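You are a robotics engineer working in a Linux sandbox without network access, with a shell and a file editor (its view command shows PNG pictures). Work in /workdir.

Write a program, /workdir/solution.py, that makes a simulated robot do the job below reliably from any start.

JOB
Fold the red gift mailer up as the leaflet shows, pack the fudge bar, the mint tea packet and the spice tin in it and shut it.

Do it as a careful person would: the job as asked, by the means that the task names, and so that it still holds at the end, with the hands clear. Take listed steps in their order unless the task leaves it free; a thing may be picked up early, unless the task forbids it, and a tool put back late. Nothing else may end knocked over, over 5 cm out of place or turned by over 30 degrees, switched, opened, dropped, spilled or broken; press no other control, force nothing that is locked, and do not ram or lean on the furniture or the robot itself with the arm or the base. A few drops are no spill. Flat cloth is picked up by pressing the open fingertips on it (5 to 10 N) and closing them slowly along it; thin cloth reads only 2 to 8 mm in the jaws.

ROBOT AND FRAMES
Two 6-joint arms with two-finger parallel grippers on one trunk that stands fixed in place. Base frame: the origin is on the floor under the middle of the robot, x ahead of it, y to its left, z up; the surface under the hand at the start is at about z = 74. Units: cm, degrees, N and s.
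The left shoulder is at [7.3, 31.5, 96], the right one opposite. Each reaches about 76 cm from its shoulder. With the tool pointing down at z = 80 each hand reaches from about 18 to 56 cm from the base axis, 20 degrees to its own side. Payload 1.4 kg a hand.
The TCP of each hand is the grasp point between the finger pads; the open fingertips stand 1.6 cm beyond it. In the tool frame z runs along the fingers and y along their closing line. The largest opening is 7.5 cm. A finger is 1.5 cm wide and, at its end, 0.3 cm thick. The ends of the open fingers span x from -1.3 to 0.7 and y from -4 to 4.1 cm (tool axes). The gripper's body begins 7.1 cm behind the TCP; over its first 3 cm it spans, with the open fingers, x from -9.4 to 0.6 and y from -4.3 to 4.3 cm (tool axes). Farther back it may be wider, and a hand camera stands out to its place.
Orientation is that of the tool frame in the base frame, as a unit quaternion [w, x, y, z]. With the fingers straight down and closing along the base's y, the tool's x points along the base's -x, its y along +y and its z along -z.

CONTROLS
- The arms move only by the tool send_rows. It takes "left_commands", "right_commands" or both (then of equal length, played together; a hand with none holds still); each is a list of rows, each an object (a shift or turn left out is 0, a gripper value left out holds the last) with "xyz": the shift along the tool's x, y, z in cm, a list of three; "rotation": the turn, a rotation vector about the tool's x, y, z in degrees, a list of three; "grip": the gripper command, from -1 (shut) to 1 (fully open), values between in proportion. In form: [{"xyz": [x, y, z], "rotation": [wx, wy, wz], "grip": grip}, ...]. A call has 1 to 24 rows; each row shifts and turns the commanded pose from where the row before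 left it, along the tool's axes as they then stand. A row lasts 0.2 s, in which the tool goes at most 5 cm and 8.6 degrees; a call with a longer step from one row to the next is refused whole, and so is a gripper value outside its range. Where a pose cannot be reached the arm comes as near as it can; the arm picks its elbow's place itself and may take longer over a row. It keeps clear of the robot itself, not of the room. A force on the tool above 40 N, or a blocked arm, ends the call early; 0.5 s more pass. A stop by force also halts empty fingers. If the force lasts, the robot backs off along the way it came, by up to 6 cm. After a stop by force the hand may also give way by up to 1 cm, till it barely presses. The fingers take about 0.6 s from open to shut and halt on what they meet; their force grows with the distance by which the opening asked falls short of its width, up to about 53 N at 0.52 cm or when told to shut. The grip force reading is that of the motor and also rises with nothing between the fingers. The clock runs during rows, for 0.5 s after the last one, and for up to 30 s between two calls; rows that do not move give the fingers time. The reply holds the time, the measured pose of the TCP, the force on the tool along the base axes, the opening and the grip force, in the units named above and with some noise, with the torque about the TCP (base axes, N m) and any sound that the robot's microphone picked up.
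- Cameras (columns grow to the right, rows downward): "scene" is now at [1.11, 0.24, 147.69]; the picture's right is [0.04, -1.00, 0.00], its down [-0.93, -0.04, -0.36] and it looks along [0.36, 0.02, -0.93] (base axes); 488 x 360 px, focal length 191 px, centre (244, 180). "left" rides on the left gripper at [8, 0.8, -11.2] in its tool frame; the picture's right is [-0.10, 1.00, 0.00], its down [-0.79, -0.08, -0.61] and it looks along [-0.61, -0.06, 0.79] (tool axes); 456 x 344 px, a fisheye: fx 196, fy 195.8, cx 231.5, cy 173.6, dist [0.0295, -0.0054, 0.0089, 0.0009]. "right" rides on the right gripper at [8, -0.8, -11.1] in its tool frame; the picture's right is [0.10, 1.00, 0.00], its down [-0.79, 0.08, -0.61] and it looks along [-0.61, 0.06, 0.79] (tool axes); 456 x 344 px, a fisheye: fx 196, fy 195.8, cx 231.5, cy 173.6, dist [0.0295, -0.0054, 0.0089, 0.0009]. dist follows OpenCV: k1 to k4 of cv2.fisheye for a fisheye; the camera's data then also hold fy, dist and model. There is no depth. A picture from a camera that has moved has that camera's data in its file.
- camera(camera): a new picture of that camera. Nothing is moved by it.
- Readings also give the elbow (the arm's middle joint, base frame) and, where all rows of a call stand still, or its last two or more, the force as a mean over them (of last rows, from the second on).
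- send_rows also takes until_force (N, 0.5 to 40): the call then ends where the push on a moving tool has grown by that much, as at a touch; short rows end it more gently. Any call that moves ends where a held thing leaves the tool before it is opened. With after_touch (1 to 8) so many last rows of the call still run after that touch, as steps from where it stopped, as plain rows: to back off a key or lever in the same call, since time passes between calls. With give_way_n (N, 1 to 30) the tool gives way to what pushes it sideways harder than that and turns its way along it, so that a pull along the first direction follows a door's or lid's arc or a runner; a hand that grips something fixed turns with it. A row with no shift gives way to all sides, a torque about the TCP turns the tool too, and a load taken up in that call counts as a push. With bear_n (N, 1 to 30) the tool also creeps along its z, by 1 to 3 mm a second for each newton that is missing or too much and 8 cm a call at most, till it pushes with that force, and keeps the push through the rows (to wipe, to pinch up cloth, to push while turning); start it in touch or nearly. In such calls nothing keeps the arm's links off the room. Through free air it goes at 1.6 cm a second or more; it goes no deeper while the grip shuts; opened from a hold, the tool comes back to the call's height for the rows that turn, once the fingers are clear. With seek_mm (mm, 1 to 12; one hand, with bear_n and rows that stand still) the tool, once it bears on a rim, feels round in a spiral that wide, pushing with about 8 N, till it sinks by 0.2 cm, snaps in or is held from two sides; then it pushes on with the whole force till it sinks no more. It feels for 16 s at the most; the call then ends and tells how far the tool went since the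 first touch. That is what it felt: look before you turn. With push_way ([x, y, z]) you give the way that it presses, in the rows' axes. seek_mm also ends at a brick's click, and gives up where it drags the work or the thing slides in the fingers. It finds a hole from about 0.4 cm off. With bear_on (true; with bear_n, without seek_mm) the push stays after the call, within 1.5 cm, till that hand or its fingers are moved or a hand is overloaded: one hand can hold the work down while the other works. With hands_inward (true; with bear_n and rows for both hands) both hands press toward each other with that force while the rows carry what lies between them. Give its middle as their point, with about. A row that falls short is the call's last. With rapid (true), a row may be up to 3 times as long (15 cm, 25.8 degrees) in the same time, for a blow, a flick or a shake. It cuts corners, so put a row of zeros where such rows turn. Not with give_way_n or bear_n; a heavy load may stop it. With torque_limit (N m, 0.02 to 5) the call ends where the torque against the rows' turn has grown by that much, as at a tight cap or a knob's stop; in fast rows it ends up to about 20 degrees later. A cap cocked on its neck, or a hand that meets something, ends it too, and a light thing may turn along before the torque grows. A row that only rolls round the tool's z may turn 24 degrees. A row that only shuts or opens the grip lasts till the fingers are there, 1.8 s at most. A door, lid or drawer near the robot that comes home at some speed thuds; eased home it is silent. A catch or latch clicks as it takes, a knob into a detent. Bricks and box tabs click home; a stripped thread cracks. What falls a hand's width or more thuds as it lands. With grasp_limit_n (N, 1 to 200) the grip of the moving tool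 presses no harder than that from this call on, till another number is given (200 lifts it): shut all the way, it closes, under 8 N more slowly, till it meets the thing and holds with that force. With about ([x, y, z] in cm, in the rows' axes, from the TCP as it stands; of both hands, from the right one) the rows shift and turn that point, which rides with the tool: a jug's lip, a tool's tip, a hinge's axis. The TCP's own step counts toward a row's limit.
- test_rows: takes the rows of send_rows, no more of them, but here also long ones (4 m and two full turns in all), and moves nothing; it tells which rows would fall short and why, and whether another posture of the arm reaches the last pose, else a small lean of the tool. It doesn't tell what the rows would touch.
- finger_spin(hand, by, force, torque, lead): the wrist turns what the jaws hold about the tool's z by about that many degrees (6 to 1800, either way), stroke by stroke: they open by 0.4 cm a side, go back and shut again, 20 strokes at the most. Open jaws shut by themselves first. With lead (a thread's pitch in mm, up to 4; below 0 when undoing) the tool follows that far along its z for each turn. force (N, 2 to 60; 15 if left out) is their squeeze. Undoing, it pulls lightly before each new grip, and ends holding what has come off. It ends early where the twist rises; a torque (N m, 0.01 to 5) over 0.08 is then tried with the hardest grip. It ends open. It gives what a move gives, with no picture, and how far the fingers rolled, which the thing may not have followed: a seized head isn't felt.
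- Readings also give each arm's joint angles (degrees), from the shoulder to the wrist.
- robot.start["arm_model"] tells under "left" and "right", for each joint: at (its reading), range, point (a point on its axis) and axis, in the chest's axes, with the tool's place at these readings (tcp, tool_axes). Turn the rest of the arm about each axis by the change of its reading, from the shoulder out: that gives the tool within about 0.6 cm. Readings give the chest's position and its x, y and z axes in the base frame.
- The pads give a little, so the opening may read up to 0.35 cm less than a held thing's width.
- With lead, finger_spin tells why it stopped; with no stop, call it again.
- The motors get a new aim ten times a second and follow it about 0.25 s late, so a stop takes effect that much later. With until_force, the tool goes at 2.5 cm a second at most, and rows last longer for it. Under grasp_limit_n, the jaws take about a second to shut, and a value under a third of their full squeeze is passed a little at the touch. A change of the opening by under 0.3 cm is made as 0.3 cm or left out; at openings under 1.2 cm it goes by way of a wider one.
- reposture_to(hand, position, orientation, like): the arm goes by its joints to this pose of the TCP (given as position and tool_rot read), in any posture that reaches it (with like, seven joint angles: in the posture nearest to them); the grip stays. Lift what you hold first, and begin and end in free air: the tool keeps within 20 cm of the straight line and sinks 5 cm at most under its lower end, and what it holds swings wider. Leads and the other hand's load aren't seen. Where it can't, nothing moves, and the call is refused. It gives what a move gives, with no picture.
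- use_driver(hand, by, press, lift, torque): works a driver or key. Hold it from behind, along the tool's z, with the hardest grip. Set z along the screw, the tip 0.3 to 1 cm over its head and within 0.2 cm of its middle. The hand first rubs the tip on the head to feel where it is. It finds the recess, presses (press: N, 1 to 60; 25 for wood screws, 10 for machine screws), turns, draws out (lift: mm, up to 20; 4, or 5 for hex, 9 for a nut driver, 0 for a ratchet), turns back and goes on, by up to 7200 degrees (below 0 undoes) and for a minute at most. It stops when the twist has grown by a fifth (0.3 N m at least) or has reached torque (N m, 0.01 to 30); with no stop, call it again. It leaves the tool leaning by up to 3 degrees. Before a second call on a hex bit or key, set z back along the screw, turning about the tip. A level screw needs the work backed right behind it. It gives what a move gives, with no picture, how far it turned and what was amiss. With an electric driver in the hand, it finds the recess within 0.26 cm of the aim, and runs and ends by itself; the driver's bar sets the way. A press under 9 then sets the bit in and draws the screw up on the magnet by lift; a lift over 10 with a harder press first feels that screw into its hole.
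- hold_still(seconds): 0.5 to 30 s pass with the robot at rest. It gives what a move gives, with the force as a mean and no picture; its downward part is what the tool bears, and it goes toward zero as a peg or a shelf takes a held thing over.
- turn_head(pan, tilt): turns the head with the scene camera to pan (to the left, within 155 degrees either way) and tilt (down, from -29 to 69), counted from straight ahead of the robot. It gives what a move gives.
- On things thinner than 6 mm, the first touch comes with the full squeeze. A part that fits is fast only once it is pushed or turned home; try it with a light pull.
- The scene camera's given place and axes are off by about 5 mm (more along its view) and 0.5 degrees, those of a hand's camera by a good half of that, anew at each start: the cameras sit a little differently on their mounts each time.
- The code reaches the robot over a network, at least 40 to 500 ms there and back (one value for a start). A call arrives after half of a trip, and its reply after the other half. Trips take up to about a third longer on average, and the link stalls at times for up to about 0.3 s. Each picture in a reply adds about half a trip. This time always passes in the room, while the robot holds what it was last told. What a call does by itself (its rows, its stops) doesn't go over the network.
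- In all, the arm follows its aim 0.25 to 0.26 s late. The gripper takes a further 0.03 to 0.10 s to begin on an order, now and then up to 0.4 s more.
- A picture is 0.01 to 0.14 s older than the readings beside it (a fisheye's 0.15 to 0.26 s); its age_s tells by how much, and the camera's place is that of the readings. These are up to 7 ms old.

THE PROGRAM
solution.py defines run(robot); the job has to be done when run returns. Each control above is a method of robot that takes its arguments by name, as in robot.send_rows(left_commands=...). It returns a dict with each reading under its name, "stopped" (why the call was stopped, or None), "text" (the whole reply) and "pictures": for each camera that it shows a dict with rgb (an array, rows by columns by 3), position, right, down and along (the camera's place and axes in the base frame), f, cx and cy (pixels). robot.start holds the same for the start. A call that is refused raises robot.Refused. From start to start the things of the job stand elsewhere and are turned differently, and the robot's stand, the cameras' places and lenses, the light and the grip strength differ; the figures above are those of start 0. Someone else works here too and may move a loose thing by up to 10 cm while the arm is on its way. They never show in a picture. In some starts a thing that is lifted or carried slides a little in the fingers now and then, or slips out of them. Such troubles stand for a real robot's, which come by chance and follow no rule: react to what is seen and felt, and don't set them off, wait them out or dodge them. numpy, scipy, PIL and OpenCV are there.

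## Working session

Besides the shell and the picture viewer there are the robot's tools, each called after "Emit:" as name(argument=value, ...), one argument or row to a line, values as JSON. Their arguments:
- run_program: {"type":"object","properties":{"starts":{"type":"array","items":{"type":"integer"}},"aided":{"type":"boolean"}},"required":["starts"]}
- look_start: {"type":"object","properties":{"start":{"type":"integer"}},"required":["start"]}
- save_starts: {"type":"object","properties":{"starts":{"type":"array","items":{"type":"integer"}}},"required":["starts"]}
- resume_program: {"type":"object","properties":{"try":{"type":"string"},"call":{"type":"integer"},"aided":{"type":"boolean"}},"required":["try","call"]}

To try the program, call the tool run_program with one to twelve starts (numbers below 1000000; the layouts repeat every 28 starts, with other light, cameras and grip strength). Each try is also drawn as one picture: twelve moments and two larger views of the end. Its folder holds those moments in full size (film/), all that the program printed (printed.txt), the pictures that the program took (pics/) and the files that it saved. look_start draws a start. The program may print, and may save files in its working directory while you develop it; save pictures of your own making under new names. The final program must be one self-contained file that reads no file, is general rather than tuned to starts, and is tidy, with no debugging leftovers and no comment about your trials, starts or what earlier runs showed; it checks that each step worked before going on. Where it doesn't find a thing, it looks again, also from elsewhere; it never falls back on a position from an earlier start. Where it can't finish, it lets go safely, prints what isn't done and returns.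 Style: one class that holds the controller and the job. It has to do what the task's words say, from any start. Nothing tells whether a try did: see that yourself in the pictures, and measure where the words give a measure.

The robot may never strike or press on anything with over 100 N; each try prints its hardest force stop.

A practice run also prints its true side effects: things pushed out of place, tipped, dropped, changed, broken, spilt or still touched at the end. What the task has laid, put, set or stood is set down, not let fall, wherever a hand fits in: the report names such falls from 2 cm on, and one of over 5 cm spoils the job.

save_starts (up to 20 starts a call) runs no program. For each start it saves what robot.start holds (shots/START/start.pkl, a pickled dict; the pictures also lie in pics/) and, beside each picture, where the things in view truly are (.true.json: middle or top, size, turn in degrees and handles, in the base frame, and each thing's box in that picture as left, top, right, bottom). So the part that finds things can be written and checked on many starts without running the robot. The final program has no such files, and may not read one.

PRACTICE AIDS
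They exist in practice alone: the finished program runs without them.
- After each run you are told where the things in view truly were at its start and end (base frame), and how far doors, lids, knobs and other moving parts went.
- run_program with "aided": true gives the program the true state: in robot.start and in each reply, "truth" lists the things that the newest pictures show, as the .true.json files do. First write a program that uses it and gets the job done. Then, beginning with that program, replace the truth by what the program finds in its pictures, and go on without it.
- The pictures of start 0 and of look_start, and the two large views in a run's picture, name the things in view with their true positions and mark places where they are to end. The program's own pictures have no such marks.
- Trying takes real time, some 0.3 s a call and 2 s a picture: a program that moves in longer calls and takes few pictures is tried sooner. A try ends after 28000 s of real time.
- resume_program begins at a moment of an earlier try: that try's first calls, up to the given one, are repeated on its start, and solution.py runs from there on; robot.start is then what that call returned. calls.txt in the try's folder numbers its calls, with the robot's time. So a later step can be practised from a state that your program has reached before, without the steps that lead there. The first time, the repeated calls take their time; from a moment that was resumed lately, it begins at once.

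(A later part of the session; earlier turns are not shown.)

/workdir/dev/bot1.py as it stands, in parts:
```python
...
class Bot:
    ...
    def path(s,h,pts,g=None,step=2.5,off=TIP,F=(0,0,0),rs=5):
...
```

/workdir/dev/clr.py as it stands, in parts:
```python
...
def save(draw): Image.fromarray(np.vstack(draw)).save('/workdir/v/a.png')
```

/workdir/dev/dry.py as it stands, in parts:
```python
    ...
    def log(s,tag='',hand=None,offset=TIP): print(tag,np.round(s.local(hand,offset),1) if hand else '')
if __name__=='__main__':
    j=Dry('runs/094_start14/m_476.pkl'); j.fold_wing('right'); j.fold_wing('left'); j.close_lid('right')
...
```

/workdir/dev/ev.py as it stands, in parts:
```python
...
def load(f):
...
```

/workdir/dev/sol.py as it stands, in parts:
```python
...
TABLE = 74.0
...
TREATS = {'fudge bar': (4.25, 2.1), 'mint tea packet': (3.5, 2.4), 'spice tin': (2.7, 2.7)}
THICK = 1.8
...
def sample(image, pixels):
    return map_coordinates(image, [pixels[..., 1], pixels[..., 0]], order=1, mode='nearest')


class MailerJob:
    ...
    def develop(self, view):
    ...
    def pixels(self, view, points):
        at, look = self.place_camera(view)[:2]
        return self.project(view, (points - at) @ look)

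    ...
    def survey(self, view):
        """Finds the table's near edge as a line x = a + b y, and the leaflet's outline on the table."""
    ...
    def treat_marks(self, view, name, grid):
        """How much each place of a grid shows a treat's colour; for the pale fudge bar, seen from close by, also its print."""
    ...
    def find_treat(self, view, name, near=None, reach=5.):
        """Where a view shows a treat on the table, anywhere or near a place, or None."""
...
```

```bash
cd /workdir; cat src/50_pack.py; cat dev/dbg.py
```

```text
    # ---------------------------------------------------------------- handling the treats

    def locate(self, name):
        """Looks for a treat on the table from the head, then from each hand. Keeps track of the others too."""
        for pan in (0, 35, -35):
            self.reading = self.robot.turn_head(pan=pan, tilt=60)
            view = self.shoot('scene')
            place = self.find_treat(view, name)
            if place is not None:
                break
        for other in self.treats.keys() - {name}:
            seen = self.find_treat(view, other, self.treats[other], 10)
            if seen is not None:
                self.treats[other] = seen
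        if pan:
            self.reading = self.robot.turn_head(pan=0, tilt=60)
        for hand, x, y in [(hand, x, y) for hand in HANDS for x, y in ((46, 48), (44, 32), (28, 36))]:
            if place is None:
                self.travel(hand, dict(at=(x, y, 18), rot=aim(-70, 5, -15)), frame=self.square())
                place = self.find_treat(self.steady_shot(hand), name, self.point(hand), 12)
                self.park(hand)
        if place is None:
            raise Trouble(f'the {name} is nowhere to be seen')
        self.treats[name] = place

    def steady_shot(self, hand):
        self.set_grip(hand, None)
        return self.shoot(hand)

    def homeward(self, hand, place):
        """Distance and azimuth from a place to an arm's base."""
        way = complex(*(self.arms[hand]['points'][0, :2] - place[:2]))
        return abs(way), np.degrees(np.angle(way))

    def grip_stop(self, place, grasp, height=0.):
        """The stop of the fingertips for a treat at (x, y, yaw)."""
        _, flip, skew, lean = grasp
        return dict(at=np.array([*place[:2], TABLE + height]), rot=leaning(place[2] + flip + skew, lean))

    def is_free(self, name, yaw):
        """Whether the open fingers come down clear of the other treats."""
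        fingers = np.array([(x, y) for x in (-1.5, 0, 1.5) for y in (-4.1, 4.1)]) @ about(UP, -yaw)[:2, :2] + self.treats[name][:2]
        return all((np.abs((fingers - place[:2]) @ about(UP, place[2])[:2, :2]) - TREATS[other]).max(1).min() > .8
                   for other, place in self.treats.items() if other != name)

    def can_grasp(self, place, grasp):
        return all(self.can_reach(grasp[0], **self.grip_stop(place, grasp, height)) for height in (0, 9))

    def choose_grasp(self, name, square):
        """The best grasp (hand, flip, skew, lean) of a treat; square ones alone will do for packing it."""
        place, options = self.treats[name], []
        round_one = name == 'spice tin'
        for hand in HANDS:
            distance, home = self.homeward(hand, place)
            for flip in np.arange(0, 360, 15 if round_one else 180):
                for skew in (0,) if round_one else (0, -8, 8) if square else (0, -8, 8, -16, 16):
                    aside = abs((place[2] + flip + skew - home + 180) % 360 - 180)
                    if aside < 115 and distance < 66 and self.is_free(name, place[2] + flip + skew):
                        options += [(.15 * abs(skew) + .05 * abs(lean - 28) + .02 * aside + .1 * distance, (hand, flip, skew, lean))
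                                    for lean in ((28, 24, 32) if square else (28, 36, 15, 5, -8, -20, -32))]
        return next((grasp for _, grasp in sorted(options) if self.can_grasp(place, grasp)), None)

    def pick(self, name, grasp):
        """Takes a treat gently, after a close look at it. Tells whether the hand has it."""
        hand = grasp[0]
        self.reach(hand, self.grip_stop(self.treats[name], grasp, 9), offset=NOSE, grip=1)
        for height in (6, 3):
            self.move(hand, self.grip_stop(self.treats[name], grasp, height), offset=NOSE)
            before, place = self.treats[name], self.find_treat(self.steady_shot(hand), name, self.treats[name])
            self.log(f'{name} {np.round(before, 1)} seen {place if place is None else np.round(place, 1)} {self.score:.2f} {grasp[2:]}')
            if place is None or np.linalg.norm(place[:2] - before[:2]) > 3:
                return self.retreat(hand)
            self.treats[name] = np.r_[place[:2], before[2] + (place[2] - before[2] + 90) % 180 - 90]
        place = self.treats[name]
        self.move(hand, self.grip_stop(place, grasp, 2.6), dict(self.grip_stop(place, grasp), pace=.6), dict(push=-2.5 * UP, rows=2),
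                  offset=NOSE)
        touch = self.point(hand, NOSE)[2] - TABLE
        if touch < 1.2:
            self.move(hand, dict(self.grip_stop(place, grasp, touch + .35), rows=2), offset=NOSE)
            if self.point(hand, NOSE)[2] > TABLE + touch + .7:
                self.move(hand, dict(self.grip_stop(place, grasp, touch + .1), rows=2), offset=NOSE)
                self.log('lowered', hand, NOSE)
            self.set_grip(hand, -1, grasp_limit_n=4)
            self.wait(1)
            self.log(f"gripped {self.reading[hand + '_gripper_width']} {self.reading[hand + '_finger_force']} {touch:.1f}", hand, NOSE)
            if self.holds(hand, name):
                return True
        return self.retreat(hand)

    def holds(self, hand, name):
        return -.7 < self.reading[hand + '_gripper_width'] - 2 * TREATS[name][1] < 1.2

    def retreat(self, hand, height=10.):
        """Opens a hand, lifts it straight up and parks it."""
        self.set_grip(hand, 1, grasp_limit_n=200)
        self.move(hand, dict(at=[*self.point(hand, NOSE)[:2], TABLE + height]), offset=NOSE, partly=True)
        self.park(hand)

    def carry(self, hand, name, *stops):
        """Moves a treat, and tells whether the hand still has it."""
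        try:
            self.move(hand, *stops, offset=NOSE, pace=2, carrying=True)
        except Trouble:
            self.log('carry failed')
            return False
        return self.holds(hand, name)

    def put_down(self, hand, name):
        """Lowers a treat to the table, if the hand still has it, and lets go."""
        if self.holds(hand, name):
            x, y, _ = self.point(hand, NOSE)
            self.carry(hand, name, dict(at=(x, y, TABLE + 3.5)), dict(at=(x, y, TABLE + .4), pace=.6), dict(push=-1.5 * UP, rows=2))
        self.log('set', hand, NOSE)
        self.retreat(hand, 7)

    def shift_treat(self, name, grasp, room):
        """Sets a treat down where there is room, lengthwise toward the shoulder."""
        hand, flip, skew, _ = grasp
        others = [place[:2] for other, place in self.treats.items() if other != name]
        spots = [np.array([x, -SIDE[hand] * y]) for x in np.arange(max(self.edge[0] + 8, 36), 55) for y in range(30, 49)]
        spots.sort(key=lambda spot: .05 * np.linalg.norm(spot - self.treats[name][:2]) + max(8 - room(spot), 0)
                   + sum(2 * max(12 - np.linalg.norm(spot - other), 0) for other in others))
        places = [np.r_[spot, self.homeward(hand, spot)[1] - flip - skew] for spot in spots]
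        place = next((place for place in places if self.can_grasp(place, grasp)), None)
        if place is None:
            raise Trouble(f'there is no room for the {name}')
        if self.pick(name, grasp):
            self.carry(hand, name, self.grip_stop(self.treats[name], grasp, 3.5), self.grip_stop(place, grasp, 3.5))
            self.put_down(hand, name)

    def rake_way(self, name):
        """The hand, azimuth and length for raking a treat: toward a shoulder, or lengthwise if it is near already."""
        place = self.treats[name]
        hand = min(HANDS, key=lambda hand: self.homeward(hand, place))
        distance, home = self.homeward(hand, place)
        if distance > 55:
            return hand, home, distance - 51
        way = home + (place[2] - home + 90) % 180 - 90
        return hand, way + 180 * (self.from_edge(place + 11 * heading(way)) < 6), 11

    def make_way(self, name, room):
        """Moves off another treat that lies beside this one, or where it is to be raked. Tells whether it did."""
        def apart(at):
            return np.linalg.norm(path - at[:2], axis=1).min()

        _, way, length = self.rake_way(name)
        path = self.treats[name][:2] + np.linspace(0, length, 9)[:, None] * heading(way)[:2]
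        for other, place in self.treats.items():
            grasp = other != name and apart(place) < 11 and self.choose_grasp(other, False)
            if grasp:
                self.log(f'make way: {other}')
                self.shift_treat(other, grasp, lambda at: min(room(at), apart(at) - 6))
                return True
        return False

    def rake(self, name):
        """Draws a treat along the table, with the shut fingers over its far edge."""
        def stop(beyond, height):
            return dict(at=np.array([*place[:2], TABLE + height]) - (depth + beyond) * heading(way), rot=rot)

        place, (hand, way, length) = self.treats[name], self.rake_way(name)
        depth = min(TREATS[name] / (np.abs(heading(way - place[2])[:2]) + 1e-6))
        for beyond, lean, side in itertools.product((3, 2, 1, 0), (40, 50, 60, 25, 10, -15), (1, -1)):
            rot = about(heading(way + 90), lean) @ aim(way + 90 * side * SIDE[hand])
            body = stop(beyond, 0)['at'] + np.vstack(self.hand_hulls(0)) @ rot.T
            ends = stop(beyond, 1), stop(beyond, 5), stop(-length, 1), stop(2 - length, 5)
            if self.from_leaflet(body).min() > 1 and all(self.can_reach(hand, **end) for end in ends):
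                self.reach(hand, stop(beyond - 6, 10), offset=NOSE, grip=-1)
                self.move(hand, stop(beyond, 4), dict(stop(beyond, .7), pace=.6), dict(stop(-length, .7), pace=1), offset=NOSE)
                self.log(f'raked {beyond} {lean} {way:.0f} {length:.0f}', hand, NOSE)
                self.move(hand, stop(2 - length, 3), stop(2 - length, 11), offset=NOSE, partly=True)
                return self.park(hand)
        raise Trouble(f'the {name} is out of reach')

    def clear_table(self, goal):
        """Moves the treats that would be in the way to the table's sides."""
        poses = [(complex(*self.x[:2]), self.x[5])] + [push[5:] for push in self.plan_pushes(goal)]
        taken = np.concatenate([place + np.exp(1j * yaw) * self.outline() for place, yaw in poses]
                               + [goal[0] - 1j * np.array([35 - 16j, 35 + 2j, 22 + 24j, -22 + 24j, -35 + 2j, -35 - 16j])])
        taken = cv2.convexHull(np.column_stack([taken.real, taken.imag]).astype(np.float32))
        for name in TREATS:
            self.locate(name)
        for name in sorted(TREATS, key=lambda name: self.treats[name][0]):
            self.stage(name, lambda at: -cv2.pointPolygonTest(taken, (float(at[0]), float(at[1])), True))

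    def stage(self, name, room):
        """Makes sure that a treat lies where there is room and where a square grasp gets it. Gives that grasp."""
        for _ in range(8):
            self.locate(name)
            grasp = self.choose_grasp(name, True)
            if grasp and room(self.treats[name]) > 5:
                return grasp
            grasp = grasp or self.choose_grasp(name, False)
            if grasp:
                self.shift_treat(name, grasp, room)
            elif not self.make_way(name, room):
                self.rake(name)
        raise Trouble(f'the {name} cannot be moved aside')

    def pack(self, name):
        """Lays a treat in the box."""
        def stop(x, y, z):
            origin, axes = self.ground()
            return dict(at=origin + axes @ [x, y, z], rot=leaning(np.degrees(self.x[5]) - 90, grasp[3]))

        def way_out():
            origin, axes = self.ground()
            x, y, z = (self.point(hand, NOSE) - origin) @ axes
            return stop(x, y, max(z, level + 2.5)), stop(x, min(y, -1), max(z, 10)), stop(beside, -2, 11)

        if np.abs(self.x[:2] - BOX_PLACE).max() > 4:
            self.take_front('right')
            self.free_hands()
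        grasp = self.stage(name, lambda at: np.abs(at[1] - self.x[1]) - 17)
        if not self.pick(name, grasp):
            return
        hand, (x, y, level) = grasp[0], PACKED_AT[name]
        beside = 22 * np.sign(self.x[1] - self.treats[name][1])
        if not self.carry(hand, name, self.grip_stop(self.treats[name], grasp, 3.5), stop(beside, -1, 3.5)):
            return self.put_down(hand, name)
        self.look()
        if (self.carry(hand, name, stop(beside, -1, 11.5), stop(x, -1, 11.5), stop(x, -.5, 8.6), dict(stop(x, .5, level + 2.8), pace=1))
                and self.lag(hand, NOSE) < 2.5):
            self.carry(hand, name, dict(stop(x, y, level + 1.3), pace=.6), dict(stop(x, y, level + .3), pace=.6),
                       dict(push=-1.5 * UP, rows=2))
        elif self.holds(hand, name):
            self.carry(hand, name, *way_out())
            self.put_down(hand, name)
            raise Trouble(f'the {name} does not go into the box')
        self.log('laid', hand, NOSE)
        over_box = abs(self.local(hand, NOSE)[0]) < 9
        self.set_grip(hand, (2 * TREATS[name][1] + .9) / 3.75 - 1, grasp_limit_n=200)
        self.move(hand, *way_out(), offset=NOSE, pace=1.5)
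        self.park(hand)
        view = self.look(1)
        place = self.find_treat(view, name)
        if over_box if place is None else self.in_box(view, place):
            del self.treats[name]
            self.packed.add(name)
import sys,os,pickle,glob,time,copy,traceback,importlib
import sol
from sol import *
from PIL import Image
np.set_printoptions(precision=2,suppress=True,linewidth=200)
TN={'front wall':'front','back wall':'back','lid':'lid','tuck flap':'flap'}
for h in HANDS: TN.update({f'{h} front ear':f'{h} front ear',f'{h} back ear':f'{h} back ear',f'{h} lid wing':f'{h} wing',f'{h} outer wall':f'{h} outer',f'{h} wall top':f'{h} top',f'{h} inner wall':f'{h} inner'})
SHORT={n:''.join(w[0] for w in n.split()) if ' ' in n else n for n in NAMES}
STATIC=('robot','panel_map','edge_points','edge_normals','edge_panels','moved_by')
def overlay(j,view,x=None,scale=2):
    x=j.x if x is None else x
    im=cv2.resize(view['rgb'],None,fx=scale,fy=scale,interpolation=cv2.INTER_CUBIC)
    pts,pan,px,n,sil=j.visible_edges(view,x,*j.unfold(x)[:2])
    for p,s in zip(px,sil): cv2.circle(im,tuple(int(v) for v in (p+.5)*scale),1,(0,255,0) if s else (0,255,255),-1)
    cs,_=cv2.findContours(cv2.resize(view['clear'],None,fx=scale,fy=scale),cv2.RETR_LIST,cv2.CHAIN_APPROX_SIMPLE); cv2.drawContours(im,cs,-1,(60,60,255),1)
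    return im
def slim(v): return {k:(w.copy() if k=='error' else w) for k,w in v.items() if k not in('light','red','redness','clear','warm','yellow')}
def errors(e,t,stale=(),lim=4):
    d=e-t; d[5]=(d[5]+np.pi)%(2*np.pi)-np.pi; o=[]
    if np.hypot(*d[:2])>.35 or abs(d[5])>.025: o.append(f'{d[0]:.1f},{d[1]:.1f},{np.degrees(d[5]):.1f}')
    if np.hypot(*d[3:5])>.06: o.append(f'tip{np.degrees(np.hypot(*d[3:5])):.0f}')
    return ' '.join(o+[f'{SHORT[k]}{np.degrees(d[i]):+.0f}' for k,i in CREASE.items() if abs(d[i])>np.radians(lim) and k not in stale])
class Abort(Exception): pass
class Spy:
    def __init__(s,robot): s.r=robot; s.start=robot.start; s.Refused=robot.Refused; s.n=0; s.job=None; s.truth={}; s.marks=[]; s.see(robot.start)
    def see(s,r):
        for t in r.get('truth') or []:
            n=t['name'].replace('red gift mailer','').strip() or 'box'; s.truth[TN.get(n,n)]=dict(t,n=s.n)
    def __getattr__(s,k):
        f=getattr(s.r,k)
        def g(**kw):
            r=f(**kw); s.n+=1; s.see(r); s.last=r
            for key in r:
                if not key.startswith(('left_','right_','chest','head','text','truth','time','stopped','pictures','taken')) and 'allow a turn' not in key and 'stops so far' not in key: print('NOTE',s.n,key,str(r[key])[:200])
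            for l in r['text'].split(chr(10)):
                if any(w in l.lower() for w in ('click','sound','thud','heard','crack','snap')): print('SOUND',s.n,l[:160])
            if r.get("stopped"): print("STOP",s.n,r["stopped"][:60],r["left_wrist_force"],r["right_wrist_force"])
            return r
        return g
class Dev(MailerJob):
    def __init__(s,robot):
        spy=Spy(robot)
        if robot.start.get('time',1)>0.01 or 'arm_model' not in robot.start:
            src=min((pickle.load(open(f,'rb')) for f in glob.glob('/workdir/dev/resume/*.pkl')),key=lambda d:abs(d['state']['reading']['time']-robot.start['time'])+np.abs(np.array(robot.start.get('right_position',0))-d['state']['reading']['right_position']).max()); s.src=src.get('name'); s.pinned={}; s.clearance=0; s.treats={}; s.unsettled=set(); s.__dict__.update(src['state']); s.tries={}; s.trace=(); s.until=None; s.patience=3; s.cheat=False; spy.n=src['n']; spy.truth=src['truth']; spy.see(robot.start); s.robot=spy; s.build_model()
            if 'left_position' in robot.start: assert np.abs(np.array(robot.start['right_position'])-s.reading['right_position']).max()<1.5,'wrong resume state'
        else: MailerJob.__init__(s,spy)
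    def mark(s,name):
        st={k:v for k,v in s.__dict__.items() if k not in STATIC}; st['reading']={k:v for k,v in s.reading.items() if k!='pictures'}
        pickle.dump(dict(state=st,n=s.robot.n,truth=s.robot.truth),open(f'm_{name}.pkl','wb')); print(f'== {name} call {s.robot.n} t={s.reading["time"]}')
    def shoot(s,c):
        v=MailerJob.shoot(s,c); n=f'p{s.robot.n:03d}_{c}'; v['n']=s.robot.n
        if not s.inlook: pickle.dump(dict(view=slim(v),x=s.x.copy(),cov=s.cov.copy(),truth=copy.deepcopy(s.robot.truth),n=s.robot.n),open(n+'.pkl','wb')); Image.fromarray(v['rgb']).save(n+'.png')
        return v
    inlook=False; cheat=False
    def look(s,shift=.4):
        s.inlook=True; s.n0=s.robot.n
        try: return MailerJob.look(s,shift)
        finally: s.inlook=False
    def update(s,views,shift):
        rec=dict(views=[slim(v) for v in views],x=s.x.copy(),cov=s.cov.copy(),shift=shift,tag=sys._getframe(3).f_code.co_name+'<'+sys._getframe(4).f_code.co_name,pinned=list(s.pinned),done=set(s.done),arms=s.arms); drift=dict(s.drift)
        if not hasattr(s,'bias'): s.bias=np.zeros(3)
        MailerJob.update(s,views,shift); est=s.x.copy(); out=''
        if 'box' in s.robot.truth:
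            s.tx=est.copy(); t=s.true_state(s.n0); t[22:]=rec['x'][22:]; t[[0,1,5]]+=s.bias; rec['true']=t; rec['stale']=set(s.stale); out=errors(est,t,s.stale)
            if s.cheat:
                for k in s.stale: t[CREASE[k]]=rec['x'][CREASE[k]]
                if np.hypot(*t[3:5])<.03: t[2:5]=0
                s.x=t.copy(); s.drift=drift; c=s.cov; s.cov=rec['cov']*0; s.cov[22:,22:]=rec['cov'][22:,22:]; s.cov[:22,:22]=np.diag(np.minimum(np.diag(c)[:22],[.04]*3+[1e-4]*3+[1e-3]*16))
        pickle.dump(rec,open(f'l{s.robot.n:03d}.pkl','wb')); s.show(f"L {rec['tag']} [{out}]",since=s.n0)
    def calibrate(s):
        MailerJob.calibrate(s)
        if 'box' in s.robot.truth:
            s.tx=s.x.copy(); x=s.true_state(s.robot.n-1); s.bias=s.x[[0,1,5]]-x[[0,1,5]]; s.bias[2]=(s.bias[2]+np.pi)%(2*np.pi)-np.pi; print('bias',s.bias*[1,1,57.3],'edge',s.edge,'place',s.blank_place)
    def insist(s,what,done,step,*a,**k):
        def step2(*a):
            s.mark(f'{s.robot.n:03d}'); s.tries=getattr(s,'tries',{}); k=what+str([s.angle(n)>v for n,v in (('front',10),('back',6),('back',22),('left inner',12),('right inner',12))]); s.tries[k]=s.tries.get(k,0)+1
            if s.tries[k]>s.patience: raise Abort(what)
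            step(*a)
        if s.until and s.until in what: raise Abort('until')
        MailerJob.insist(s,what,done,step2,*a,**k)
    until=None; patience=3; trace=()
    def work(s,hand,*stops,offset=TIP,**k):
        if sys._getframe(1).f_code.co_name not in s.trace: return MailerJob.work(s,hand,*stops,offset=offset,**k)
        for st in stops:
            MailerJob.work(s,hand,st,offset=offset,**k); offset=st.get('pad',offset); s.log(' . '+','.join('%.1f'%a for a in st.get('push',(0,0,0))),hand,offset)
    def align(s,goal):
        MailerJob.align(s,goal); s.mark(f'{s.robot.n:03d}')
    def log(s,tag='',hand=None,offset=TIP): s.show(tag,hand,np.asarray(offset)*[1,SIDE[hand] if hand else 1,1])
    def peek(s,*cams):
        for c in cams: s.shoot(c)
    def true_state(s,since=None):
        from scipy.optimize import least_squares
        T={k:t for k,t in s.robot.truth.items() if t['n']>=(since or s.robot.n)}; T['box']=s.robot.truth['box']; x=getattr(s,'tx',s.x).copy(); t=T['box']; x[:2]=t['centre'][:2]; x[5]=np.radians(t['yaw']); x[2:5]=0
        for k in CREASE:
            if k in T and 'now' in T[k]: x[CREASE[k]]=np.radians(T[k]['now'])
        def res(d):
            y=x.copy(); y[:22]+=d; R,S,_=s.unfold(y); o=[d[:6]*[1,1,.1,1,1,10],[d[CREASE[k]]*(100 if k in T else .05) for k in CREASE]]
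            for i,n in enumerate(NAMES):
                k='box' if i==0 else n
                if k in T:
                    P=np.array(PANELS[n][3]); o.append(R[i]@np.r_[(P.min(0)+P.max(0))/2,.15]+S[i]-T[k]['centre'])
            return np.concatenate(o)
        x[:22]+=least_squares(res,np.zeros(22),loss='soft_l1',f_scale=.2,max_nfev=15).x; s.tx=x; kids={k:[n for i,n in enumerate(NAMES) if s.moved_by[i,NAMES.index(k)]] for k in CREASE}
        s.stale={k for k in CREASE if not any(n in T for n in kids[k])}; return x
    def show(s,tag='',hand=None,offset=TIP,since=None):
        T=s.robot.truth; t=T.get('box'); f=lambda v:','.join('%.1f'%a for a in v); o,B=s.frame(); out=f'{s.robot.n} {tag}'
        if hand:
            p,R=s.chain(hand,s.goal[hand])[:2]; out+=f" d {f((p+R@offset-o)@B)} at {f((s.point(hand,offset)-o)@B)} F {','.join('%.0f'%a for a in np.array(s.reading[hand+'_wrist_force'])@B)}"
        if t: x=np.degrees(s.true_state(since)); out+=f" | {f(t['centre'])} {t['yaw']:.0f} t{t['tilt']} "+' '.join(f"{SHORT[k]}={x[CREASE[k]]:.0f}{'?' if k in s.stale else ''}" for k in CREASE if abs(x[CREASE[k]])>1.5)
        print(out)
    def items(s):
        o,B=s.ground(); print('  items',' | '.join(f"{n[:3]} {np.round(s.robot.truth[n]['centre'],1).tolist()} box {np.round((s.robot.truth[n]['centre']-o)@B,1).tolist()} {s.robot.truth[n]['yaw']:.0f} t{s.robot.truth[n]['tilt']}{'' if s.robot.truth[n]['n']==s.robot.n else '?'}" for n in TREATS if n in s.robot.truth))
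def main(robot,f,cls=Dev):
    so=sys.stdout; sys.stdout=open('out.txt','w',buffering=1); j=None
    try: j=cls(robot); f(j)
    except Abort as e: print('ABORT',e)
    except Exception: print(traceback.format_exc(limit=-4).replace("    ","").replace("^","").replace("~","")[-420:])
    finally:
        if j: j.mark('end')
        sys.stdout=so
def offline(start=0):
    class R: pass
    r=R(); r.start=pickle.load(open(f'/workdir/shots/{start}/start.pkl','rb')); return MailerJob(r)
def loadview(j,f):
    d=pickle.load(open(f,'rb')); j.x=d['x']; j.cov=d['cov']; return j.develop(d['view']),d
```

```bash
cd /workdir; sed -n 30,135p runs/104_start89/calls.txt | cut -c1-150; cat runs/104_start89/pics/042_scene.json; python3 - <<'E'
from PIL import Image
import glob
d='runs/104_start89/pics/'
fs=['042_scene','050_scene','055_left','066_left','077_left','098_left']
ims=[Image.open(d+f+'.png') for f in fs]
W=Image.new('RGB',(488*3,720))
for i,im in enumerate(ims): W.paste(im,((i%3)*488,(i//3)*360))
W.save('/workdir/d89.png')
E
```

```text
30 46.8 s send_rows
31 47.1 s camera
32 50.8 s send_rows
33 51.8 s send_rows
34 52.1 s camera
35 55.3 s send_rows
36 55.5 s camera
37 58.2 s turn_head
38 58.5 s camera
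39 60.0 s turn_head
40 60.2 s camera
41 61.8 s turn_head
42 62.1 s camera
43 63.6 s turn_head
44 63.9 s camera
45 68.2 s send_rows
46 69.4 s send_rows
47 70.4 s send_rows
48 70.7 s camera
49 71.9 s send_rows
50 73.1 s send_rows
51 77.3 s send_rows
52 78.6 s turn_head
53 78.9 s camera
54 83.2 s send_rows
55 84.4 s send_rows
56 85.4 s send_rows
57 85.7 s camera
58 86.9 s send_rows
59 88.1 s send_rows
60 92.3 s send_rows
61 93.6 s turn_head
62 93.9 s camera
63 98.2 s send_rows
64 99.4 s send_rows
65 100.4 s send_rows
66 100.7 s camera
67 101.9 s send_rows
68 103.1 s send_rows
69 107.3 s send_rows
70 108.6 s turn_head
71 108.9 s camera
72 113.4 s send_rows
73 114.6 s send_rows
74 115.6 s send_rows
75 115.9 s camera
76 117.1 s send_rows
77 118.5 s send_rows
78 122.7 s send_rows
79 124.0 s turn_head
80 124.3 s camera
81 128.6 s send_rows
82 129.8 s send_rows
83 130.8 s send_rows
84 131.1 s camera
85 132.3 s send_rows
86 133.5 s send_rows
87 137.7 s send_rows
88 139.0 s turn_head
89 139.3 s camera
90 143.6 s send_rows
91 144.8 s send_rows
92 145.8 s send_rows
93 146.1 s camera
94 147.3 s send_rows
95 148.5 s send_rows
96 152.7 s send_rows
97 154.0 s turn_head
98 154.2 s camera
99 158.6 s send_rows
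100 159.8 s send_rows
101 160.8 s send_rows
102 161.0 s camera
103 162.3 s send_rows
104 163.5 s send_rows
105 167.7 s send_rows
106 168.9 s turn_head
107 169.2 s camera
108 173.5 s send_rows
109 174.7 s send_rows
110 175.7 s send_rows
111 176.0 s camera
112 177.2 s send_rows
113 178.4 s send_rows
114 182.7 s send_rows
115 182.9 s camera
116 184.5 s turn_head
117 184.8 s camera
118 186.4 s turn_head
119 186.7 s camera
120 188.3 s turn_head
121 188.6 s camera
122 190.1 s turn_head
123 190.4 s camera
124 192.0 s turn_head
125 192.3 s camera
126 196.6 s send_rows
127 197.8 s send_rows
128 198.8 s send_rows
129 199.1 s camera
130 200.3 s send_rows
131 201.6 s send_rows
132 205.8 s send_rows
133 207.0 s turn_head
134 207.3 s camera
135 211.6 s send_rows
{"position": [2.23, -0.01, 148.64], "right": [-0.0011, -1.0, 0.0], "down": [-0.8667, 0.0009, -0.4989], "along": [0.4989, -0.0005, -0.8667], "f": 204.1, "cx": 244.0, "cy": 180.0, "age_s": 0.075}
```

View /workdir/d89.png

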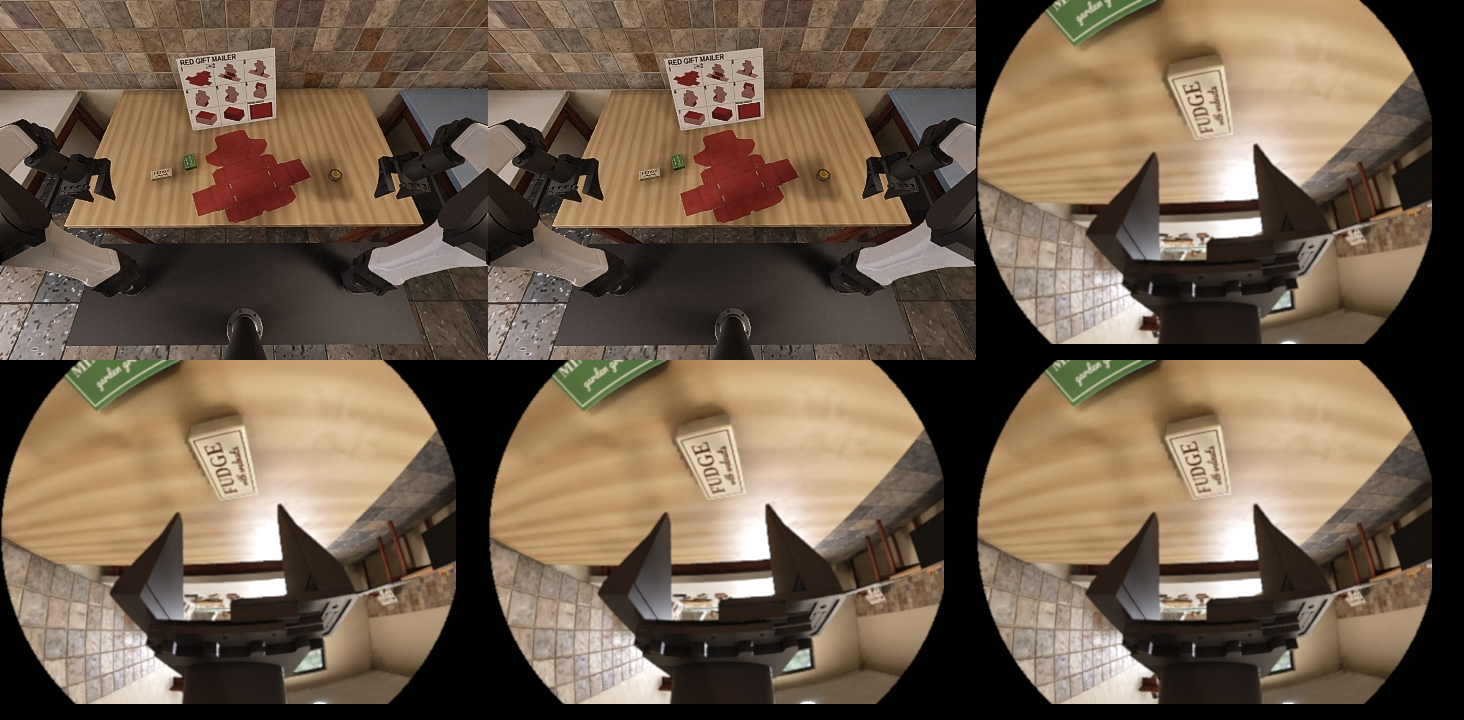

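Emit:
save_starts(
  starts=[89],
)

```text
shots/89: start.pkl, pics/000_scene.true.json, pics/000_right.true.json, pics/000_left.true.json
```

```bash
cd /workdir; grep -n "def shoot" -A32 src/20_see.py; grep -n "def develop" -A32 src/20_see.py; cat runs/104_start89/pics/055_left.json; ls dev
```

```text
57:    def shoot(self, camera):
58-        """Takes a picture and keeps with it what the fitting needs."""
59-        view = dict(self.robot.camera(camera=camera)['pictures'][camera], name=camera)
60-        view['at'] = np.array(view['position'], float)
61-        view['axes'] = Rotation.from_matrix(np.column_stack([view['right'], view['down'], view['along']])).as_matrix()
62-        view['error'] = np.zeros(7)
63-        view['arms'] = {hand: (self.joints(hand), self.reading[hand + '_gripper_width']) for hand in HANDS}
64-        if camera in HANDS:
65-            view['q'] = self.read_joints(camera)
66-            view['bend'] = self.bend(camera, view['q'])
67-            p, rot = self.chain(camera, view['q'])[:2]
68-            view['at'], view['axes'] = (view['at'] - p) @ rot, rot.T @ view['axes']
69-        return self.develop(view)
70-
71-    def develop(self, view):
72-        rgb = cv2.GaussianBlur(view['rgb'].astype(np.float32), (0, 0), .7)
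73-        view['light'] = np.log(rgb.sum(2) + 20)
74-        view['red'] = rgb[..., 0] - 1.25 * rgb[..., 1]
75-        view['redness'] = (rgb[..., 0] - rgb[..., 1]) / (rgb[..., 0] + rgb[..., 1] + 10)
76-        view['clear'] = self.clear_of_robot(view)
77-        tint = -np.diff(np.log(rgb + 6))
78-        pixel = self.pixels(view, self.table_grid(1, 0)[22:-22, 28:56])
79-        pixel = pixel[(sample(view['clear'], pixel) > 0) & (sample(view['redness'], pixel) < .28)]
80-        for i, name in enumerate(('warm', 'yellow')):
81-            view[name] = tint[..., i] - (np.median(sample(tint[..., i], pixel)) if len(pixel) else 0)
82-        return view
83-
84-    def place_camera(self, view, x=None):
85-        """A view's camera pose, the pose of what carries it, and the twists of its mount and of the view's own error."""
86-        x = self.x if x is None else x
87-        name = view['name']
88-        if name in HANDS:
89-            p, rot, points, axes = self.chain(name, view['q'] + view['bend'] + x[OFFSET[name]] + view['error'][:6])
71:    def develop(self, view):
72-        rgb = cv2.GaussianBlur(view['rgb'].astype(np.float32), (0, 0), .7)
73-        view['light'] = np.log(rgb.sum(2) + 20)
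74-        view['red'] = rgb[..., 0] - 1.25 * rgb[..., 1]
75-        view['redness'] = (rgb[..., 0] - rgb[..., 1]) / (rgb[..., 0] + rgb[..., 1] + 10)
76-        view['clear'] = self.clear_of_robot(view)
77-        tint = -np.diff(np.log(rgb + 6))
78-        pixel = self.pixels(view, self.table_grid(1, 0)[22:-22, 28:56])
79-        pixel = pixel[(sample(view['clear'], pixel) > 0) & (sample(view['redness'], pixel) < .28)]
80-        for i, name in enumerate(('warm', 'yellow')):
81-            view[name] = tint[..., i] - (np.median(sample(tint[..., i], pixel)) if len(pixel) else 0)
82-        return view
83-
84-    def place_camera(self, view, x=None):
85-        """A view's camera pose, the pose of what carries it, and the twists of its mount and of the view's own error."""
86-        x = self.x if x is None else x
87-        name = view['name']
88-        if name in HANDS:
89-            p, rot, points, axes = self.chain(name, view['q'] + view['bend'] + x[OFFSET[name]] + view['error'][:6])
90-        else:
91-            p, rot = np.zeros(3), np.eye(3)
92-        mount = x[MOUNT[name]] + (0 if name in HANDS else view['error'][:6])
93-        at, look = p + rot @ (view['at'] + mount[:3]), rot @ turn(mount[3:]) @ view['axes']
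94-        mount_twists = np.block([[np.zeros((3, 3)), rot.T], [rot.T, cross(at, rot.T)]])
95-        return at, look, (p, rot), mount_twists, np.hstack([axes, cross(points, axes)]) if name in HANDS else mount_twists
96-
97-    def project(self, view, local, x=None):
98-        """Pixels of points given in a camera's own axes."""
99-        scale = 1 + (self.x if x is None else x)[LENS[view['name']]]
100-        if view.get('model') == 'fisheye':
101-            radius = np.hypot(local[..., 0], local[..., 1]) + 1e-9
102-            theta = np.minimum(np.arctan2(radius, local[..., 2]), 1.5)
103-            scale = scale * theta * np.polyval([*view['dist'][::-1], 1], theta ** 2) / radius
{"position": [48.13, 22.18, 87.83], "right": [-0.9998, -0.0173, 0.0097], "down": [0.001, 0.4426, 0.8967], "along": [-0.0198, 0.8965, -0.4425], "f": 196.0, "cx": 231.5, "cy": 173.6, "fy": 195.8, "dist": [0.0295, -0.0054, 0.0089, 0.0009], "model": "fisheye", "age_s": 0.207}__pycache__
bot0.py
bot1.py
brief.py
build.sh
c1.py
c2.py
c3.py
c4.py
clr.py
crops.py
d1.py
d2.py
d3.py
dbg.py
dry.py
ed.py
ev.py
exp.py
f1.py
fb.py
final.py
final_solution.py
fit_014_start12.pkl
fit_014_start20.pkl
g1.py
h1.py
h2.py
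half.npy
inbox.py
kin.py
latch.py
mont.py
old_shut_v1.txt
ov.py
r1.py
rect.py
resume
resume.pkl
seq.py
sol.py
stub.py
stub2.py
stub3.py
sync.py
sync2.py
t1.py
t2.py
t3.py
t4.py
t5.py
t6.py
tr.py
vis0.py
```

```bash
cd /workdir; cat > dev/g89.py <<'E'
import sys; sys.path.insert(0,'/workdir/dev')
from dbg import *
import json
def mk(j,path,name):
    v=json.load(open(path+'.json')); v['rgb']=np.array(Image.open(path+'.png').convert('RGB')); v['name']=name
    v['at']=np.array(v['position'],float); v['axes']=Rotation.from_matrix(np.column_stack([v['right'],v['down'],v['along']])).as_matrix(); v['error']=np.zeros(7)
    return v
class Off(MailerJob):
    def place_camera(s,view,x=None):
        return view['at'],view['axes'],(np.zeros(3),np.eye(3)),None,None
    def clear_of_robot(s,view):
        rgb=view['rgb'].astype(int)
        if view['name']=='scene': return np.ones(rgb.shape[:2],np.uint8)
        m=np.ones(rgb.shape[:2],np.uint8); m[215:]=0
        cv2.fillPoly(m,[np.array([[178,146],[186,150],[186,215],[100,235]]),np.array([[274,140],[286,140],[360,220],[274,220]])],0)
        m[cv2.dilate((cv2.morphologyEx((rgb.sum(2)<12).astype(np.uint8),cv2.MORPH_OPEN,np.ones((5,5)))),np.ones((9,9)))>0]=0
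        return m
def job(start=89):
    class R: pass
    r=R(); r.start=pickle.load(open(f'/workdir/shots/{start}/start.pkl','rb')); return Off(r)
if __name__=='__main__':
    j=job(); d='/workdir/runs/104_start89/pics/'
    v=j.develop(mk(j,d+'042_scene','scene')); j.survey(v); print('edge',j.edge)
    for n in TREATS: p=j.find_treat(v,n); print(n,p,round(j.score,2)); j.treats[n]=p
    print([ (t['name'],t['centre'],t['yaw']) for t in json.load(open('/workdir/shots/89/pics/000_scene.true.json')) if 'mailer' not in t['name']] if isinstance(json.load(open('/workdir/shots/89/pics/000_scene.true.json')),list) else json.load(open('/workdir/shots/89/pics/000_scene.true.json')).keys())
    rows=[]
    for f in ['055_left','066_left','098_left']:
        v=j.develop(mk(j,d+f,'left')); j.score=0
        p=j.find_treat(v,'fudge bar',j.treats['fudge bar']); print(f,p,round(j.score,2))
        st=np.arange(-8,8.01,.1); m=j.treats['fudge bar']; grid=np.stack(np.broadcast_arrays(m[0]+st,m[1]+st[:,None],TABLE+THICK),-1)
        px=j.pixels(v,grid); marks=j.treat_marks(v,'fudge bar',grid)
        im=[np.stack([sample(v['rgb'][...,c].astype(np.float32),px) for c in range(3)],-1)]+[np.repeat(k[...,None]*255,3,-1) for k in marks]+[np.repeat(np.clip(128+sample(v[k],px)*300,0,255)[...,None],3,-1) for k in ('warm','yellow')]
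        rows.append(np.hstack(im))
    Image.fromarray(np.vstack(rows).astype(np.uint8)).resize((161*5*3//2,161*3*3//2)).save('/workdir/d89.png')
E
python3 dev/g89.py
```

```text
edge [25.25 -0.01]
fudge bar [48.3 35.4 97.5] 0.67
mint tea packet [54.25 24.25 20.36] 0.77
spice tin [ 47.6  -38.75   0.  ] 0.55
dict_keys(['time_s', 'things'])
055_left [ 48.    34.2  103.93] 0.41
066_left [ 48.15  33.9  103.93] 0.43
098_left [ 48.    34.35 103.93] 0.41
```

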